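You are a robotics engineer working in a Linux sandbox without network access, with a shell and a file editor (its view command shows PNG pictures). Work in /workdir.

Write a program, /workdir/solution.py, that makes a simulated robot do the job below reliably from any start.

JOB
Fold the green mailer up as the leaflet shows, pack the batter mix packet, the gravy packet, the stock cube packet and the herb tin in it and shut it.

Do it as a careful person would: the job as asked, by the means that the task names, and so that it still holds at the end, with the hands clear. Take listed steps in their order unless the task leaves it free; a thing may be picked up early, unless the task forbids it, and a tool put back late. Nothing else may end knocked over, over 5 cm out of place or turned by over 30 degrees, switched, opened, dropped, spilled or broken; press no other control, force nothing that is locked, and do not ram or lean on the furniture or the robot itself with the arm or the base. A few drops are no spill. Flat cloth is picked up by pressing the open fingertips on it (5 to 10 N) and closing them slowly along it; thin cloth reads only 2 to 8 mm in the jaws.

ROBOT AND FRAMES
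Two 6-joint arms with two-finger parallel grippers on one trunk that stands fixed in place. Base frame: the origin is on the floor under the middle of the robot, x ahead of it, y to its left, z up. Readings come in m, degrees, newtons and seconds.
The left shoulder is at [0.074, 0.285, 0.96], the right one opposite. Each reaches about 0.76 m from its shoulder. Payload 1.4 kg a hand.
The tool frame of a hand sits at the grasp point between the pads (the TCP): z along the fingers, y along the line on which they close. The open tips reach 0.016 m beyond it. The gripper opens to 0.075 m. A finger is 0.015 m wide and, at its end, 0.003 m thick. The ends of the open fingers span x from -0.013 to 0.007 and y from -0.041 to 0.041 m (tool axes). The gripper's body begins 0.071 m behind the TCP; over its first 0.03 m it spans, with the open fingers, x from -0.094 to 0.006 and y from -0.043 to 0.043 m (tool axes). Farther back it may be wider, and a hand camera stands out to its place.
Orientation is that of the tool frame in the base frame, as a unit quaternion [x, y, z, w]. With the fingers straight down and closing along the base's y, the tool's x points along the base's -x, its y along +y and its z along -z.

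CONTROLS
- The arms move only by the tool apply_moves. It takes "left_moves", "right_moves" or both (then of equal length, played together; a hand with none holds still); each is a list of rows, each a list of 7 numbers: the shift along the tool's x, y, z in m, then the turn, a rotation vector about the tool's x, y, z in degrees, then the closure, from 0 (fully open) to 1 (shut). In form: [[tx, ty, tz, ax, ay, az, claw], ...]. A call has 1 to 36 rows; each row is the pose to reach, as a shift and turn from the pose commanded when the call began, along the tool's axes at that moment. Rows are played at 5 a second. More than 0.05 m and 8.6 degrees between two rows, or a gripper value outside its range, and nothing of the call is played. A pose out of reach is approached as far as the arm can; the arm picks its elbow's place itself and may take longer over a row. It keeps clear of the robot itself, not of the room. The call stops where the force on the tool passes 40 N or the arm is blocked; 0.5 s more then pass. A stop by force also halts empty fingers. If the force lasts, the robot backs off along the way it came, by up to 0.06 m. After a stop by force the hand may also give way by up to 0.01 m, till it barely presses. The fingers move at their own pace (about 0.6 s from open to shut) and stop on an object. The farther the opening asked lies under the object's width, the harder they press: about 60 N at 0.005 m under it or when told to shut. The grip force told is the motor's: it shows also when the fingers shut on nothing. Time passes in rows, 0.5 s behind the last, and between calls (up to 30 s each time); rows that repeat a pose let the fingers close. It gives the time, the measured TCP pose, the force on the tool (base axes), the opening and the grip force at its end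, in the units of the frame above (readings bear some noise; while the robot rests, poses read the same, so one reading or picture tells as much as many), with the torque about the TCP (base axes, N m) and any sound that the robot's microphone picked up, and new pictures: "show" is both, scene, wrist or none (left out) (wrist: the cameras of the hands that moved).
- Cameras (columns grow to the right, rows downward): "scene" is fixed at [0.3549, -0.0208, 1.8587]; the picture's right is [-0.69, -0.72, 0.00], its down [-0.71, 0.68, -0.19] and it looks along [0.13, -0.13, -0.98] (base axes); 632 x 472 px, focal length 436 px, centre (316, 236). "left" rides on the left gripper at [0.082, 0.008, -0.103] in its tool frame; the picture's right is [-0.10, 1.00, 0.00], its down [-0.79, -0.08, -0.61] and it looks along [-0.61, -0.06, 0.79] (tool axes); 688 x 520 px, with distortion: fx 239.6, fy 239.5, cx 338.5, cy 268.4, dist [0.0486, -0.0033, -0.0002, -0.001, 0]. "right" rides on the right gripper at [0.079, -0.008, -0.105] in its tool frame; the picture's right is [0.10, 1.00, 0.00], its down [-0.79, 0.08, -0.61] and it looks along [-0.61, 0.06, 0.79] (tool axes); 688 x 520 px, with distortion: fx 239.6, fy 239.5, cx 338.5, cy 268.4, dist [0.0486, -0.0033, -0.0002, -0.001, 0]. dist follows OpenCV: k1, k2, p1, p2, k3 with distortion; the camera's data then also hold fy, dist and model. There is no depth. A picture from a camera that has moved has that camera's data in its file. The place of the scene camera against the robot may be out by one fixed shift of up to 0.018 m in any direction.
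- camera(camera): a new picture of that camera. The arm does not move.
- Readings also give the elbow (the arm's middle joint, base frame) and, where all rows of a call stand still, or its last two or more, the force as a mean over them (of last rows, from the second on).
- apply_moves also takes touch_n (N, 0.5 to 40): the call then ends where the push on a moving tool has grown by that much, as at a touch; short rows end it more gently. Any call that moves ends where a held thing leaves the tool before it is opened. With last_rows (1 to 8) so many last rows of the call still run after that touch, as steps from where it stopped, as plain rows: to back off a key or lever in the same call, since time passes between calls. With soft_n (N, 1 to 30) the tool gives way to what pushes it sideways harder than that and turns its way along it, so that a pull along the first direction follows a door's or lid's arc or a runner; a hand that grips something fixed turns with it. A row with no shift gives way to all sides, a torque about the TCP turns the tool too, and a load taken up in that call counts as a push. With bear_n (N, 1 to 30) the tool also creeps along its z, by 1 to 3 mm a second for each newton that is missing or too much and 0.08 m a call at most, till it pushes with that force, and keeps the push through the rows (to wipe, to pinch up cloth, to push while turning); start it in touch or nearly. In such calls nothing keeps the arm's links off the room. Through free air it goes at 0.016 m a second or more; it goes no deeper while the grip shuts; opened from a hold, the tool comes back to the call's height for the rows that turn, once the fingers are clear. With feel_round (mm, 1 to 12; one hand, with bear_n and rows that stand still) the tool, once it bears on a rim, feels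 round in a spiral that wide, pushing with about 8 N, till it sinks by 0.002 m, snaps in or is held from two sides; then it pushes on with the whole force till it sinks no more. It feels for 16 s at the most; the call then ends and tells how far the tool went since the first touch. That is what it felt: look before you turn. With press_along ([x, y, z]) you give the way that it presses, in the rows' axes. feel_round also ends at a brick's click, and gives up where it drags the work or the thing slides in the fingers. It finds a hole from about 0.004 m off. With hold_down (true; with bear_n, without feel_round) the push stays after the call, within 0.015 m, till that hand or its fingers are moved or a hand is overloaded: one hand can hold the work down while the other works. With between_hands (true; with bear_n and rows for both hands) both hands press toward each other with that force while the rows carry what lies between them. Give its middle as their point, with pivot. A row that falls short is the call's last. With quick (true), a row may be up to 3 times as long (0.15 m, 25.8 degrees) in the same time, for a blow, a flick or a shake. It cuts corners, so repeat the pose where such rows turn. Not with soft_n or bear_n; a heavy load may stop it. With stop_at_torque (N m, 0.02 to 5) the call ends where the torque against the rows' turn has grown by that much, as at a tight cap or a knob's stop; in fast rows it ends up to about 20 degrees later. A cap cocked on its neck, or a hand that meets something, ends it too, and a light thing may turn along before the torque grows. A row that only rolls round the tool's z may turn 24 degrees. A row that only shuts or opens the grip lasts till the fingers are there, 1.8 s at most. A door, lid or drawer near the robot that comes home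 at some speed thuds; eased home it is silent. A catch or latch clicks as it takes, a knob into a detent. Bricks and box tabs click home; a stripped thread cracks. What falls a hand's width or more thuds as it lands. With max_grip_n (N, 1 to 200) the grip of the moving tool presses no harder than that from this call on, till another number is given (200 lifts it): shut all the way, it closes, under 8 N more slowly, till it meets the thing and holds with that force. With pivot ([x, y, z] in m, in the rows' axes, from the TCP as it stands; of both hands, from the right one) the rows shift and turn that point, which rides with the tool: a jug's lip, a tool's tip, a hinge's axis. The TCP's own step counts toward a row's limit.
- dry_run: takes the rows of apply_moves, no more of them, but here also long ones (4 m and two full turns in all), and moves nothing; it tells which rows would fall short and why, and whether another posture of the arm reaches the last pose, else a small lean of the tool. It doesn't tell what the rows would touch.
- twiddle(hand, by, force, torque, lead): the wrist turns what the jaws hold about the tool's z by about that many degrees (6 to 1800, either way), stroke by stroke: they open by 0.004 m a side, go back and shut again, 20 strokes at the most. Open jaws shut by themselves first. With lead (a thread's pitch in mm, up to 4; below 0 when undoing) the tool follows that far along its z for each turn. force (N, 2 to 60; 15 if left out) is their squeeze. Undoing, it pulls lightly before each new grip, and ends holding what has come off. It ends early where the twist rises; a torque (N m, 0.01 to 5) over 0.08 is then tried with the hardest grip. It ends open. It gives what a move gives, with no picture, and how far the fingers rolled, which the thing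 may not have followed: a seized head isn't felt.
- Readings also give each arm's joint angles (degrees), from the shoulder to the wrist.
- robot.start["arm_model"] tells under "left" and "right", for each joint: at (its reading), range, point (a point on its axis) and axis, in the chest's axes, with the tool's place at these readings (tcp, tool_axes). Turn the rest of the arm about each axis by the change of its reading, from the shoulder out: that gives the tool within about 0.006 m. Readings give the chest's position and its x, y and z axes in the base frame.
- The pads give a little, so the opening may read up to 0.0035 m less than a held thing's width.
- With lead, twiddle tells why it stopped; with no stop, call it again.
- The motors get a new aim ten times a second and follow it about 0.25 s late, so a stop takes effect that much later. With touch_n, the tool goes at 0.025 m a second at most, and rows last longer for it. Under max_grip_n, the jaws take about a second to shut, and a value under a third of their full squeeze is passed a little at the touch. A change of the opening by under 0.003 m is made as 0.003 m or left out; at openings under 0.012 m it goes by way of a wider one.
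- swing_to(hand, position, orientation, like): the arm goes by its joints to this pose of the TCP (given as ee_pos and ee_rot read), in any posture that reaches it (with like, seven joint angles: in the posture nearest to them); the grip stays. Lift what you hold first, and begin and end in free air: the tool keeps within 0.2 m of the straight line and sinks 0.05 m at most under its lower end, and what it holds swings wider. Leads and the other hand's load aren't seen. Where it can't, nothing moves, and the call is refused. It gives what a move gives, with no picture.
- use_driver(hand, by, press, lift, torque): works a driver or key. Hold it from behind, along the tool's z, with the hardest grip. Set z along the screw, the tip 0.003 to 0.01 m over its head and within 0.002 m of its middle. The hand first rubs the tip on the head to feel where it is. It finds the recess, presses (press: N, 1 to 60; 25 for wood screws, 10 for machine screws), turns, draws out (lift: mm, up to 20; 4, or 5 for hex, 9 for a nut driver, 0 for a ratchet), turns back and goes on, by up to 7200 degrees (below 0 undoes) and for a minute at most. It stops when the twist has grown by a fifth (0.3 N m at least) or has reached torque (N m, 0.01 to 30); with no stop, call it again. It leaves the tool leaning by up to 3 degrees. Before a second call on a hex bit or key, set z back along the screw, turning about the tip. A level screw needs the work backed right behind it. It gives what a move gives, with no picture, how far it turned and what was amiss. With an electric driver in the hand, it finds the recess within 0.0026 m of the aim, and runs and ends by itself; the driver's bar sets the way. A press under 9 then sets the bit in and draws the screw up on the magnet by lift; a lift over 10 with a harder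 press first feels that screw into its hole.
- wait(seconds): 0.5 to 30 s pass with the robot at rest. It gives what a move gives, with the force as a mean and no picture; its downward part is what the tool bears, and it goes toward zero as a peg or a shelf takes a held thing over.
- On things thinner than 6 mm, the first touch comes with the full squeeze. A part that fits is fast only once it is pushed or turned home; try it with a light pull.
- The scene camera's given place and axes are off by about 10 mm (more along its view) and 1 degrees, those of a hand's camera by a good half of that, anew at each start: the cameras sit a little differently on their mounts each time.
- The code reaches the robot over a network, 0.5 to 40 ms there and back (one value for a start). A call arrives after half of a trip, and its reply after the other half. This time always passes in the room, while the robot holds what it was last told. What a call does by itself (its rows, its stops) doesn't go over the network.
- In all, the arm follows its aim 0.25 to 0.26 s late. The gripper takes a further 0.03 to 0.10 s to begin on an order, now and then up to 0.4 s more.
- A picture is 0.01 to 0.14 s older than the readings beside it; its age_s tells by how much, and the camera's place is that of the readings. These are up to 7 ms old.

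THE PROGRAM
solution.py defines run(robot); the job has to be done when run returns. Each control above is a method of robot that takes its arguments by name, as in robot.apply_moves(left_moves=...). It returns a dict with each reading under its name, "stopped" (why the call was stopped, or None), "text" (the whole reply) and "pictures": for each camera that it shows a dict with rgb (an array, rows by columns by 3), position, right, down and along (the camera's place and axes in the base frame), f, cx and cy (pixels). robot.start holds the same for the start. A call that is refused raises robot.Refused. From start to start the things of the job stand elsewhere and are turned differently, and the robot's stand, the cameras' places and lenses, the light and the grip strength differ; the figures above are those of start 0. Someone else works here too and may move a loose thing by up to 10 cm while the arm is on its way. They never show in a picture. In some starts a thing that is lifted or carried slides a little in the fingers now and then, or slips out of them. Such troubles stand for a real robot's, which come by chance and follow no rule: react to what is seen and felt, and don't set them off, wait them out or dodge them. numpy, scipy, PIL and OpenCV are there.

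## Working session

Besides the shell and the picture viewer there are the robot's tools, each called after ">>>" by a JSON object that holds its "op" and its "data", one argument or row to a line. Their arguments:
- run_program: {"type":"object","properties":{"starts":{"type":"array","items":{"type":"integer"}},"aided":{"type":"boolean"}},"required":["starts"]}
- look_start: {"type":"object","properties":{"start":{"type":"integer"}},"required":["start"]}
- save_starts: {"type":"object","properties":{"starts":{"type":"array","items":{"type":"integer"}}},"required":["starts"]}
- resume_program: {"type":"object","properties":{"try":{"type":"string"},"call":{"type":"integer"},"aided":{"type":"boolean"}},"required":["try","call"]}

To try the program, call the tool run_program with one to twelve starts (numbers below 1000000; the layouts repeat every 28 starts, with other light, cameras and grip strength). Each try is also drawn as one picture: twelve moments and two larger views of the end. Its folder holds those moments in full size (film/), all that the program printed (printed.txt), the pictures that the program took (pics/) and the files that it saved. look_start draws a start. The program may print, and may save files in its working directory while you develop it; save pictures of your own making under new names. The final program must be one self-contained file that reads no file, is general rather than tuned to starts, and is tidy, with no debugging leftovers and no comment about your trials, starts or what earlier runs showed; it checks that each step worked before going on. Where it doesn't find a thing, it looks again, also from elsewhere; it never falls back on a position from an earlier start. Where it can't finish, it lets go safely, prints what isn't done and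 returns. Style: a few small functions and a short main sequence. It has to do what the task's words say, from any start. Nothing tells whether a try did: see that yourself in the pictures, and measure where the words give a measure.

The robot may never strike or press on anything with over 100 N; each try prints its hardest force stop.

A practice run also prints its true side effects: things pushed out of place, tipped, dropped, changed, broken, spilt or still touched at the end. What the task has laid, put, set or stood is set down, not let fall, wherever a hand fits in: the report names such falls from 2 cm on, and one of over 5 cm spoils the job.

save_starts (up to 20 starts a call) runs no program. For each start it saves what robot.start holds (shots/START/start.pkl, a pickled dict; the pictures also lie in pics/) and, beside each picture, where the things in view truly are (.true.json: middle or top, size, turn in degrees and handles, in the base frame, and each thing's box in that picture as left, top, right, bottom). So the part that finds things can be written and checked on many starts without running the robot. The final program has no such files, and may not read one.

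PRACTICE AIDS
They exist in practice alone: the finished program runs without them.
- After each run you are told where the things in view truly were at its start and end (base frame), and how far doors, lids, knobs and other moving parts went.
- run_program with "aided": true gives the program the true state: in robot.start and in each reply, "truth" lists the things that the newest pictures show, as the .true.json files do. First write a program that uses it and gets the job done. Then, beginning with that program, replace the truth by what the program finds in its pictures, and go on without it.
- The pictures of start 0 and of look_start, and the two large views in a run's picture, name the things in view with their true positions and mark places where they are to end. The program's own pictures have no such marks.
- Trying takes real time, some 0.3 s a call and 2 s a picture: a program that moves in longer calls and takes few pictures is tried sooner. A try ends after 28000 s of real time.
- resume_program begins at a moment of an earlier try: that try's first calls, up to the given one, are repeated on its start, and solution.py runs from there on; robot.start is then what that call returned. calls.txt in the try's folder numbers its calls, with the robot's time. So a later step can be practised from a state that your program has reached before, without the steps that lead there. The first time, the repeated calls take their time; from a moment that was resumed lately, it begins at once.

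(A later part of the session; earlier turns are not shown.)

```bash
cd /workdir; cat src/c_track.py
```

```text
# ---------------------------------------------------------------- pictures

Lens = namedtuple('Lens', 'eye axes')
Edges = namedtuple('Edges', 'panel points across open')


def greenness(rgb):
    """Above 0.06 on the mailer's faces; below it on wood, on grey things and on the card's cut edges."""
    red, green, blue = cv2.split(cv2.GaussianBlur(rgb.astype(np.float32), (0, 0), 0.7))
    return (green - np.maximum(red, 0.88 * blue)) / (green + red + 20)


def twists(points, axes):
    """The motions (shift of the base frame's origin, turn) made by a degree about each axis."""
    return np.radians(np.c_[np.cross(points, axes), axes])


def pose_twists(place, axes):
    return np.r_[np.c_[axes.T, np.zeros((3, 3))], twists(np.tile(place, (3, 1)), axes.T)]


def read_pose(reply, hand):
    return vec(*reply[hand + '_ee_pos']) * 1000, Rotation.from_quat(reply[hand + '_ee_rot']).as_matrix()


def read_joints(reply, hand):
    return joints_for(hand, *read_pose(reply, hand))


class View:
    """A picture with the readings that go with it."""

    def __init__(self, camera, picture, reply):
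        self.camera, self.rgb = camera, picture['rgb']
        self.green = greenness(self.rgb)
        self.focal = vec(picture['f'], picture.get('fy', picture['f']))
        self.centre = vec(picture['cx'], picture['cy'])
        self.distortion = vec(*picture.get('dist', np.zeros(5)))
        axes = Rotation.from_matrix(vec(picture['right'], picture['down'], picture['along']).T).as_matrix()
        self.given = Lens(vec(*picture['position']) * 1000, axes)
        self.joints = {hand: read_joints(reply, hand) for hand in SIDE}
        self.gaps = {hand: reply[hand + '_finger_gap'] * 1000 for hand in SIDE}

    def pixels(self, lens, points):
        local = (points - lens.eye) @ lens.axes
        flat = local[..., :2] / np.maximum(local[..., 2:], 1)
        k1, k2, p1, p2, _ = self.distortion
        square = np.minimum(np.sum(flat ** 2, axis=-1, keepdims=True), 6)
        bent = flat * (1 + k1 * square + k2 * square ** 2 + 2 * np.clip(flat, -3, 3) @ [[p2], [p1]]) + square * [p2, p1]
        return bent * self.focal + self.centre

    def on_level(self, lens, pixels, height):
        """The points at a height over the table that these pixels show."""
        flat = cv2.undistortPoints(((pixels - self.centre) / self.focal).reshape(-1, 1, 2), np.eye(3), self.distortion)
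        rays = np.c_[flat[:, 0], np.ones(len(flat))] @ lens.axes.T
        return lens.eye + rays * (TABLE + height - lens.eye[2]) / np.minimum(rays[:, 2:], -1e-3)

    def shows(self, lens, balls, points):
        """Which of the points lie in the picture, and not behind an arm."""
        pixels, sight = self.pixels(lens, points), unit(points - lens.eye)
        middles, radii = balls
        along = np.clip(sight @ (middles - lens.eye).T, 0, np.linalg.norm(points - lens.eye, axis=1)[:, None])
        clear = np.linalg.norm(lens.eye + along[..., None] * sight[:, None] - middles, axis=2) > radii
        inside = (pixels > 4) & (pixels < vec(*self.green.shape[::-1]) - 4)
        return inside.all(axis=1) & clear.all(axis=1) & (sight @ lens.axes[:, 2] > 0.3)

    def green_at(self, pixels):
        return map_coordinates(self.green, [pixels[..., 1], pixels[..., 0]], order=1, mode='nearest')

    def edges(self, lens, shape, balls, chosen=slice(None)):
        """The points of the rim at which green should end in this picture.

        `across` is a step of about a pixel off the card; `open` marks those with no card behind.
        """
        panel, flat, outward, cut = (part[chosen] for part in RIM)
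        rots = shape.rots[panel]
        points = np.einsum('nij,nj->ni', rots, flat) + shape.shifts[panel]
        outward, normal = np.einsum('nij,nj->ni', rots, outward), rots[:, :, 2]
        normal = normal * np.sign(np.sum(normal * (lens.eye - points), axis=1, keepdims=True))
        points = points + normal * CARD / 2
        reach = np.linalg.norm(points - lens.eye, axis=1)
        sight = (points - lens.eye) / reach[:, None]
        across = unit(np.cross(sight, np.cross(normal, outward)))
        across *= np.sign(np.sum(across * outward, axis=1, keepdims=True))
        pixel = reach / self.focal[0]
        cut_width = -CARD * np.sum(across * normal, axis=1) / pixel
        across *= pixel[:, None]
        is_open = np.isinf(shape.first_hit(lens.eye, points + across * (3 + 4 / pixel[:, None])))
        seen = self.shows(lens, balls, points) & (is_open | (cut & (cut_width > 1.2)))
        seen &= (1 - shape.first_hit(lens.eye, points)) * reach < 1
        seen &= np.isfinite(shape.first_hit(lens.eye, points - across * (2 + 1 / pixel[:, None])))
        points = points + ~cut[:, None] * outward * CARD / 2
        return Edges(panel[seen], points[seen], across[seen], is_open[seen])

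    def edge_strength(self, lens, edges, radius):
        """Steps across each edge, and how plainly green ends at each of them."""
        start = self.pixels(lens, edges.points)
        step = self.pixels(lens, edges.points + edges.across) - start
        steps = np.arange(-radius - 6, radius + 6.01, 0.5)
        line = start[:, None] + steps[:, None] * step[:, None]
        aside = step[:, None, ::-1] * [1.5, -1.5]
        green = sum(self.green_at(line + k * aside) for k in (-1, 0, 1)) / 3
        at = np.arange(12, len(steps) - 12)
        plain = (green[:, at - 5] > 0.06) & (np.minimum(green[:, at + 2], green[:, at + 4]) < 0.07)
        plain &= ~edges.open[:, None] | (green[:, at + 11] < 0.06)
        return steps[at], np.where(plain, np.maximum(green[:, at - 2] - green[:, at + 2], 0), 0)


# ---------------------------------------------------------------- fitting the model to pictures

ARM_DOUBTS = {
    'offset': vec(1.2, 3, 3, 3.5, 1.5, 1.5),            # of each joint's reading
    'sag': vec(1e-3, 0.12, 0.12, 0.5, 0.5, 0.5),        # degrees for each N m of the arm's weight
    'local': vec(0.15, 0.2, 0.2, 0.3, 0.3, 0.3),        # what holds only near the posture last seen
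    'mount': vec(2.5, 2.5, 2.5, 0.5, 0.5, 0.5),         # of the hand's camera, in the tool's axes
}
LOCAL_RANGE = 60.0
GOOD_FIT = 0.55


def likely_folds(crease):
    if 'outer' not in crease:
        return [{crease: angle} for angle in range(-50, 120, 4)]
    curls = [(outer, *curl) for outer in range(0, 70, 4) for curl in ((0, 0), (55, 3), (55, 50))] + [(90, 80, 99)]
    return [side_folded(crease.split()[0], *angles) for angles in curls]


class Tracker:
    """A Kalman filter over the mailer's place and creases and the errors of the cameras and arms."""

    def __init__(self):
        doubts = {'place': vec(30, 30, 10), 'scene': vec(14, 14, 20, 1, 1, 1)}
        doubts.update({name: vec(0.3) for name in CREASES})
        doubts.update({f'{hand} {name}': doubt for hand in SIDE for name, doubt in ARM_DOUBTS.items()})
        ends = np.cumsum([len(doubt) for doubt in doubts.values()])
        self.part = {name: slice(end - len(doubt), end) for (name, doubt), end in zip(doubts.items(), ends)}
        self.state = np.zeros(ends[-1])
        self.cover = np.diag(np.concatenate(list(doubts.values())) ** 2)
        self.seen_at = {hand: np.zeros(6) for hand in SIDE}

    def __getitem__(self, name):
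        return self.state[self.part[name]]

    def assume(self, name, value, doubt):
        part = self.part[name]
        self.state[part] = value
        self.cover[part, :] = self.cover[:, part] = 0
        self.loosen(name, doubt)

    def loosen(self, name, doubt):
        part = self.part[name]
        self.cover[part, part] += np.diag(np.atleast_1d(doubt) ** 2)

    def doubt(self, name):
        return np.sqrt(np.diag(self.cover)[self.part[name]])

    def angles(self):
        return {name: self[name][0] for name in CREASES}

    def frame(self):
        x, y, yaw = self['place']
        return vec(x, y, TABLE), yaw

    def shape(self, changes=()):
        return Shape({**self.angles(), **dict(changes)}, *self.frame())

    def nearness(self, hand, joints):
        return np.exp(-np.linalg.norm(joints - self.seen_at[hand]) / LOCAL_RANGE)

    def joint_errors(self, hand, joints):
        return (self[hand + ' offset'] + self[hand + ' sag'] * weight_torques(hand, joints)
                + self[hand + ' local'] * self.nearness(hand, joints))

    def lens(self, view):
        """The camera's true pose, and how it moves with each number of the state."""
        motions = np.zeros((len(self.state), 6))
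        hand = view.camera
        if hand == 'scene':
            error = self['scene']
            lens = Lens(view.given.eye + view.given.axes @ error[:3], view.given.axes @ turn(error[3:]))
            motions[self.part['scene']] = pose_twists(*lens)
            return lens, motions
        joints, error = view.joints[hand], self[hand + ' mount']
        read, true = posture(hand, joints), posture(hand, joints + self.joint_errors(hand, joints))
        lens = Lens(true.tcp + true.rot @ (read.rot.T @ (view.given.eye - read.tcp) + error[:3]),
                    true.rot @ turn(error[3:]) @ read.rot.T @ view.given.axes)
        by_joint = twists(true.points, true.axes)
        motions[self.part[hand + ' offset']] = motions[self.part[hand + ' local']] = by_joint
        motions[self.part[hand + ' sag']] = by_joint * weight_torques(hand, joints)[:, None]
        motions[self.part[hand + ' mount']] = pose_twists(lens.eye, true.rot)
        return lens, motions

    def balls(self, view):
        """What the arms hide from this camera."""
        middles, radii = [], []
        for hand, joints in view.joints.items():
            balls = arm_balls(hand, joints + self.joint_errors(hand, joints), view.gaps[hand])
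            keep = slice(-3 if hand == view.camera else None)
            middles.append(balls[0][keep])
            radii.append(balls[1][keep] + (1 if hand == view.camera else 6))
        return np.concatenate(middles), np.concatenate(radii)

    def take_in(self, view):
        """Forget as much of an arm's local error as it has moved since its last picture."""
        hand = view.camera
        if hand in SIDE:
            kept = 0.9 * self.nearness(hand, view.joints[hand])
            part = self.part[hand + ' local']
            self.state[part] *= kept
            self.cover[part, :] *= kept
            self.cover[:, part] *= kept
            self.loosen(hand + ' local', ARM_DOUBTS['local'] * np.sqrt(1 - kept ** 2))
            self.seen_at[hand] = view.joints[hand]

    def measure(self, view, shape, widest):
        """For each edge that was found: how far off it is, how that changes with the state, and its noise."""
        lens, camera_motions = self.lens(view)
        edges = view.edges(lens, shape, self.balls(view))
        pixel = np.linalg.norm(edges.across, axis=1)
        pull = edges.across / pixel[:, None] ** 2
        wrench = np.c_[pull, np.cross(edges.points, pull)]
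        slopes = -wrench @ camera_motions.T
        slopes[:, self.part['place']] = wrench @ pose_twists(self.frame()[0], np.eye(3))[[0, 1, 5]].T
        creases = slice(self.part[CREASES[0]].start, self.part[CREASES[-1]].stop)
        slopes[:, creases] = wrench @ twists(*map(np.array, zip(*shape.hinges))).T * MOVED_BY[edges.panel]
        noise = np.hypot(0.4, 0.7 / pixel)
        radius = np.minimum(3 * np.sqrt(np.sum(slopes @ self.cover * slopes, axis=1)), widest) + 2.5 * noise
        steps, strength = view.edge_strength(lens, edges, int(radius.max(initial=1)) + 2)
        nearby = np.clip(1 - (steps / radius[:, None]) ** 2, 0, 1)
        best = np.argmax((np.minimum(strength, 0.06) + 0.1 * strength) * nearby, axis=1)
        peak = strength ** 2 * (abs(steps - steps[best, None]) <= 2)
        found = (strength * (nearby > 0)).max(axis=1, initial=0) > 0.035
        off = peak @ steps / (peak.sum(axis=1) + 1e-12)
        return off[found], slopes[found], noise[found], len(found)

    def refine(self, views):
        """Fit the state to the views. Gives how many edges then agree, and how many should."""
        prior, information = self.state.copy(), np.linalg.inv(self.cover)
        for widest in (45, 45, 32, 22, 14, 9, 5, 3, 1.5, 1):
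            shape = self.shape()
            *parts, expected = zip(*(self.measure(view, shape, widest) for view in views))
            off, slopes, noise = map(np.concatenate, parts)
            change = np.zeros(len(prior))
            for spread in (widest, widest / 3, widest / 6):
                rest = off - slopes @ change
                scale = np.hypot(noise, spread / 2)
                weights = 1 / (8 * scale ** 2 * (1 + (rest / (1.5 * scale)) ** 2))
                total = information + slopes.T * weights @ slopes
                change = np.linalg.solve(total, slopes.T * weights @ off + information @ (prior - self.state))
            self.state = self.state + change
        self.cover = np.linalg.inv(total)
        return int(np.sum(abs(off - slopes @ change) < 2 * noise + 0.5)), sum(expected)

    def agreement(self, views, crease, folds):
        """How well the pictures bear out each way to fold what hangs on a crease, by edges that nothing else explains."""
        chosen = MOVED_BY[RIM.panel, CREASES.index(crease)]
        shapes = [*map(self.shape, folds)]
        scores = np.zeros(len(folds))
        for view in views:
            lens, balls = self.lens(view)[0], self.balls(view)
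            others = np.concatenate([view.edges(lens, shape, balls, ~chosen).points for shape in shapes[::len(shapes) // 3]])
            for k, shape in enumerate(shapes):
                edges = view.edges(lens, shape, balls, chosen)
                steps, strength = view.edge_strength(lens, edges, 7)
                slack = 1.2 + 2.5 / np.linalg.norm(edges.across, axis=1, keepdims=True)
                hits = np.minimum(strength / 0.05, 1) * np.clip(1.5 - abs(steps) / slack, 0, 1)
                its_own = np.all(cdist(view.pixels(lens, edges.points), view.pixels(lens, others)) > 1.5 * slack, axis=1)
                scores[k] += np.sum(hits.max(axis=1, initial=0)[its_own] - 0.4)
        return scores

    def search(self, view, yaws):
        """Look for the mailer's outline all over the scene camera's picture."""
        lens, _ = self.lens(view)
        evidence = np.float32((view.green > 0.07) * 1.0 - (view.green < -0.04))
        evidence = cv2.copyMakeBorder(evidence, *[80] * 4, cv2.BORDER_CONSTANT)
        origin, best = self.frame()[0], []
        for yaw in yaws:
            outlines = [view.pixels(lens, outline) for outline in Shape(self.angles(), origin, yaw).outlines()]
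            low, high = np.concatenate(outlines).min(axis=0), np.concatenate(outlines).max(axis=0)
            stamp = np.zeros(np.int32(high - low + 2)[::-1], np.float32)
            for outline in outlines:
                cv2.fillPoly(stamp, [np.int32(outline - low + 0.5)], 1)
            _, score, _, corner = cv2.minMaxLoc(cv2.matchTemplate(evidence, stamp, cv2.TM_CCORR))
            best.append((score, yaw, *(view.pixels(lens, origin) - low + corner - 80)))
        _, yaw, *pixel = max(best)
        self.assume('place', [*view.on_level(lens, vec(*pixel), 0)[0, :2], yaw], vec(20, 20, 5))

    def settle(self, views, unsure):
        """Refine, and do so again where another angle of an unsure crease suits the pictures better."""
        state, cover = self.state.copy(), self.cover.copy()
        agreeing, expected = self.refine(views)
        for crease in unsure:
            folds = [{}, *likely_folds(crease)]
            scores = self.agreement(views, crease, folds)
            best = folds[np.argmax(scores)]
            if scores.max() > scores[0] + 3 and any(abs(angle - self[name]) > 5 for name, angle in best.items()):
                for name, angle in best.items():
                    state[self.part[name]] = angle
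                self.state, self.cover = state.copy(), cover.copy()
                agreeing, expected = self.refine(views)
        return (agreeing + 10) / (expected + 10)

    def update(self, views, unsure, touched):
        """Take in new pictures. Tells whether the model fits them."""
        self.loosen('place', vec(12, 12, 5) if touched else vec(0.5, 0.5, 0.2))
        for crease in CREASES:
            self.loosen(crease, 8 if crease in unsure else 3 if touched and abs(self[crease][0]) > 5 else 0.5)
        for view in views:
            self.take_in(view)
        before = self.state.copy(), self.cover.copy()
        fits = [(self.settle(views, unsure), self.state, self.cover)]
        if fits[0][0] < GOOD_FIT:
            self.state, self.cover = before
            if views[0].camera != 'scene':
                return False
            self.locate(views[0], 48)
            fits.append((self.settle(views, unsure), self.state, self.cover))
        share, self.state, self.cover = max(fits, key=lambda fit: fit[0])
        return share > GOOD_FIT / 2

    def locate(self, view, turned_by):
        for spread, step in ((turned_by, 8), (8, 2)):
            self.search(view, self['place'][2] + np.arange(-spread, spread + 1, step))
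```

```bash
cd /workdir; cat src/d_rig.py
```

```text
# ---------------------------------------------------------------- moving the arms

Aim = namedtuple('Aim', 'place rot gap force', defaults=[None] * 4)
NO_FORCE = vec(0, 0, 0)


def between(a, b, share):
    return Aim(a.place + share * (b.place - a.place), blend(a.rot, b.rot, share),
               a.gap + share * (b.gap - a.gap), a.force + share * (b.force - a.force))


def shifted(aim, shift):
    return aim._replace(place=aim.place + shift)


def rows_needed(a, b, step, turn_step, force_step):
    return int(1 + 0.999 * max(np.linalg.norm(b.place - a.place) / step,
                               np.linalg.norm(turn_between(a.rot, b.rot)) / turn_step,
                               np.linalg.norm(b.force - a.force) / force_step))


def in_rows(starts, paths, *limits):
    """Cut the arms' paths into equally many rows. What an aim leaves out stays as it was."""
    rows = [starts]
    for k in range(max(map(len, paths.values()))):
        last = rows[-1]
        aims = {arm: Aim(*(old if new is None else np.array(new, float)
                           for old, new in zip(last[arm], path[min(k, len(path) - 1)])))
                for arm, path in paths.items()}
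        count = max(rows_needed(last[arm], aims[arm], *limits) for arm in aims)
        rows += [{arm: between(last[arm], aims[arm], (n + 1) / count) for arm in aims} for n in range(count)]
    return rows[1:]


class Arm:
    """Leads a point of the tool through aims in the mailer's frame. An aim's force is what the point should exert."""

    def __init__(self, rig, hand):
        self.rig, self.hand, self.side = rig, hand, SIDE[hand]
        self.point, self.gap = FINGERTIP, min(self.opening(), FULL_GAP)
        self.start_afresh()

    def start_afresh(self):
        self.joints = self.reading()
        self.told = Aim(*read_pose(self.rig.reply, self.hand), self.gap, NO_FORCE)
        self.force, self.trend, self.trim = NO_FORCE, np.zeros(6), np.zeros(6)

    @property
    def other(self):
        return self.rig.arms[OTHER[self.hand]]

    def mirrored(self, x, y, z):
        """A place on this arm's side of the mailer."""
        return vec(self.side * x, y, z)

    def reading(self):
        return read_joints(self.rig.reply, self.hand)

    def opening(self):
        return self.rig.reply[self.hand + '_finger_gap'] * 1000

    def is_pressing(self):
        return self.force.any()

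    def errors(self, joints):
        return self.rig.tracker.joint_errors(self.hand, joints)

    def aim_at(self, joints):
        pose, axes = posture(self.hand, joints + self.errors(joints)), self.rig.axes()
        return Aim(self.rig.from_base(pose.tcp + pose.rot @ self.point), axes.T @ pose.rot, self.gap, self.force @ axes)

    def aim(self):
        return self.aim_at(self.joints)

    def felt_place(self):
        return self.aim_at(self.reading()).place

    def joints_at(self, aim):
        return nearest_joints(self.hand, self.rig.to_base(aim.place), self.rig.axes() @ aim.rot, self.point, self.errors)

    def lead_with(self, across=0.0):
        """Lead the middle between the fingertips from now on, or a point that far toward one of them."""
        self.point = FINGERTIP + vec(0, across, 0)

    def levers(self):
        pose = posture(self.hand, self.joints)
        return np.cross(pose.axes, pose.tcp + pose.rot @ self.point - pose.points)

    def order(self, aim):
        """The pose to ask for, so that the soft, sticky joints bring the point to the aim."""
        joints = self.joints_at(aim)
        self.trend = np.clip(self.trend + np.clip((joints - self.joints) / 0.3, -1, 1), -1, 1)
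        self.joints, self.gap, self.force = joints, aim.gap, self.rig.axes() @ aim.force
        friction = vec(0.35, 0.5 + 0.09 * abs(weight_torques(self.hand, joints)[1]), 0.6, 0.7, 0.65, 0.6)
        asked = joints + friction * self.trend + self.levers() @ self.force / JOINT_STIFFNESS + self.trim
        return Aim(*posture(self.hand, np.clip(asked, JOINT_LOW, JOINT_HIGH))[:2], aim.gap, NO_FORCE)

    def catch_up(self, most):
        """Ask for more where a joint trails, up to what makes a force of `most`."""
        limit = most * np.linalg.norm(self.levers(), axis=1) / JOINT_STIFFNESS + 0.7
        self.trim = np.clip(self.trim + 0.7 * (self.joints - self.reading()), -limit, limit)

    def row(self, order):
        shift = (order.place - self.told.place) @ self.told.rot / 1000
        return np.r_[shift, turn_between(self.told.rot, order.rot), np.clip(1 - order.gap / FULL_GAP, 0, 1)].tolist()

    def move(self, *aims, **options):
        self.rig.move({self: aims}, **options)

    def grip(self, gap, force=None, rows=6):
        """Move the fingers alone."""
        self.gap = gap
        self.rig.play([{self: self.told._replace(gap=gap)}] * rows, force)

    def stay(self):
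        """Tell the arm to stay where it is, so that it is known again what it was last told."""
        read = [self.rig.reply[self.hand + name] for name in ('_ee_pos', '_ee_rot', '_joint angles')]
        self.rig.robot.swing_to(hand=self.hand, position=read[0], orientation=read[1], like=read[2])

    def crowding(self, aims, with_others=True):
        """A measure of how near the arm comes to its limits, the table and the trunk, the mailer and the other arm."""
        shape, total = self.rig.tracker.shape(), 0
        others, other_radii = arm_balls(self.other.hand, self.other.joints, self.other.gap)
        for aim in aims:
            joints = joints_for(self.hand, self.rig.to_base(aim.place - aim.rot @ self.point), self.rig.axes() @ aim.rot)
            middles, radii = arm_balls(self.hand, joints, aim.gap)
            distances = [middles[:, 2] - TABLE - 25, box_distance(middles, *TRUNK)]
            if with_others:
                distances += [shape.distance(middles), np.min(cdist(middles, others) - other_radii, axis=1)]
            room = np.min(distances - radii, axis=1)
            total += np.sum(np.maximum(25 - room, 0) ** 2) + np.clip(5 - joint_room(joints), 0, 20) ** 2
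        return total

    def route(self, places, goal):
        """Aims through the places, the tool turning on the way as its joints would."""
        way = np.cumsum([0, *np.linalg.norm(np.diff(places, axis=0), axis=1) + 1])
        change = self.joints_at(goal) - self.joints
        shares = np.union1d(np.linspace(0, 1, int(2 + max(way[-1] / 35, abs(change).max() / 12))), way / way[-1])
        return [Aim(vec(*(np.interp(share * way[-1], way, column) for column in np.transpose(places))),
                    self.aim_at(self.joints + share * change).rot, goal.gap if share > 0.3 else self.gap, NO_FORCE)
                for share in shares[1:]]

    def travel(self, goal):
        """Go through free air by the roomiest of a few ways."""
        start, end = self.aim().place, goal.place
        aside = self.mirrored(max(230, *self.side * vec(start[0], end[0])), -30, max(140, (start[2] + end[2]) / 2))
        ways = [[], [aside], [start + 60 * UP, aside], [aside, end + 60 * UP]]
        for height in max(start[2], end[2]) + vec(0, 40, 90):
            ways.append([vec(*start[:2], height), vec(*end[:2], height)])
        routes = [self.route([start, *way, end], goal) for way in ways]
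        touched = self.rig.touched
        self.move(*min(routes, key=lambda aims: self.crowding(aims) + 10 * len(aims)), step=40, turn_step=7.5, hold=2)
        self.rig.touched = touched

    def approach(self, goal):
        """Go near the work, and take a closer look from there."""
        self.travel(goal)
        self.rig.glance(self.hand)

    def withdraw(self, gap=None, shift=75 * UP):
        """Ease off, let go, and draw back."""
        self.move(Aim(force=NO_FORCE), force_step=6, hold=2)
        if gap:
            self.grip(gap, rows=3)
        self.move(shifted(self.aim(), shift), hold=0)

    def stand_back(self):
        self.lead_with()
        self.travel(WATCHING[self.hand])


WATCHING = {'left': Aim(vec(-170, -10, 170), lean(150, 10, 35), 0),
            'right': Aim(vec(200, -40, 150), lean(160, 170, 30), 0)}


class Rig:
    """The robot, and what it knows of the mailer."""

    def __init__(self, robot):
        self.robot, self.reply = robot, robot.start
        self.tracker, self.touched, self.unsure = Tracker(), False, []
        self.spot, self.listening_to, self.clicks = None, None, Counter()
        self.arms = {hand: Arm(self, hand) for hand in SIDE}
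        self.left, self.right = self.arms.values()

    def axes(self):
        return rz(self.tracker.frame()[1])

    def to_base(self, place):
        return self.tracker.frame()[0] + place @ self.axes().T

    def from_base(self, place):
        return (place - self.tracker.frame()[0]) @ self.axes()

    def local(self, aim):
        """An aim in the base frame, with its height taken from the table, as one in the mailer's frame."""
        return aim._replace(place=self.from_base(aim.place + TABLE * UP), rot=self.axes().T @ aim.rot)

    def angle(self, crease):
        return self.tracker[crease][0]

    def shape(self, changes=()):
        """The mailer in its own frame, with some of its creases at other angles."""
        return Shape({**self.tracker.angles(), **dict(changes)})

    def view(self, camera):
        return View(camera, self.robot.camera(camera=camera)['pictures'][camera], self.reply)

    def expect(self, crease, angle):
        """Take a crease to be at this angle, till the next full look has tried the others too."""
        self.tracker.assume(crease, angle, 8)
        self.unsure.append(crease)

    def glance(self, hand):
        if not self.tracker.update([self.view(hand)], [], self.touched):
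            self.touched = True
            self.look()
        self.touched = False

    def look(self):
        """Fit the model to new pictures from the scene camera and from each hand that isn't pressing."""
        views = [self.view('scene')] + [self.view(hand) for hand, arm in self.arms.items() if not arm.is_pressing()]
        if not self.tracker.update(views, self.unsure, self.touched):
            raise Stopped("the pictures don't show the mailer as expected")
        self.touched, self.unsure = False, []
        return views

    def wait(self, seconds):
        self.note(self.robot.wait(seconds=seconds))

    def note(self, reply):
        self.reply = reply
        self.clicks[self.listening_to] += reply.get('heard', '').count('click')

    def send(self, orders, grip):
        """Send rows of orders. Gives those that were left undone, and why."""
        paths = {arm: [row[arm] for row in orders] for arm in orders[0]}
        orders = in_rows({arm: arm.told for arm in paths}, paths, 48, 8.4, 1)
        while orders:
            moves = {arm.hand + '_moves': [arm.row(row[arm]) for row in orders[:36]] for arm in paths}
            self.note(self.robot.apply_moves(**moves, **{'max_grip_n': grip} if grip else {}))
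            trouble = self.reply['stopped'] or ''.join(re.findall('out of reach.*', self.reply['text']))
            if trouble:
                rows = [*map(int, re.findall(r'row (\d+)', trouble)), len(orders)]
                return orders[min(rows) - 1:], trouble
            for arm in paths:
                arm.told = orders[:36][-1][arm]
            orders = orders[36:]
        return [], None

    def play(self, orders, grip=None):
        """Play rows of orders, going on after a passing hitch: card that gives in the jaws reads as a lost grip."""
        for _ in range(4):
            wanted = {arm: arm.told for arm in self.arms.values()}
            orders, trouble = self.send(orders, grip)
            if not trouble:
                return
            if self.reply['stopped']:
                orders = [{**wanted, **row} for row in orders]
            else:
                for arm in orders[0]:
                    arm.stay()
            for arm, order in orders[0].items():
                arm.told = Aim(*read_pose(self.reply, arm.hand), order.gap, NO_FORCE)
            if 'left the tool' not in trouble and 'out of reach' not in trouble:
                break
        for arm in orders[0]:
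            arm.start_afresh()
        raise Stopped(trouble)

    def move(self, paths, step=25, turn_step=5, force_step=2, hold=1, track=0, most=4, keep=False, grip=None):
        """Lead the arms along their paths. With `track`, make up for their lag after every so many rows."""
        rows = in_rows({arm: arm.aim() for arm in paths}, paths, step, turn_step, force_step)
        rows += rows[-1:] * hold
        self.touched = True
        for arm in paths:
            arm.trim = arm.trim * bool(track or keep)
        for first in range(0, len(rows), track or len(rows)):
            self.play([{arm: arm.order(aim) for arm, aim in row.items()} for row in rows[first:][:track or None]], grip)
            for arm in paths if track else ():
                arm.catch_up(most)
```

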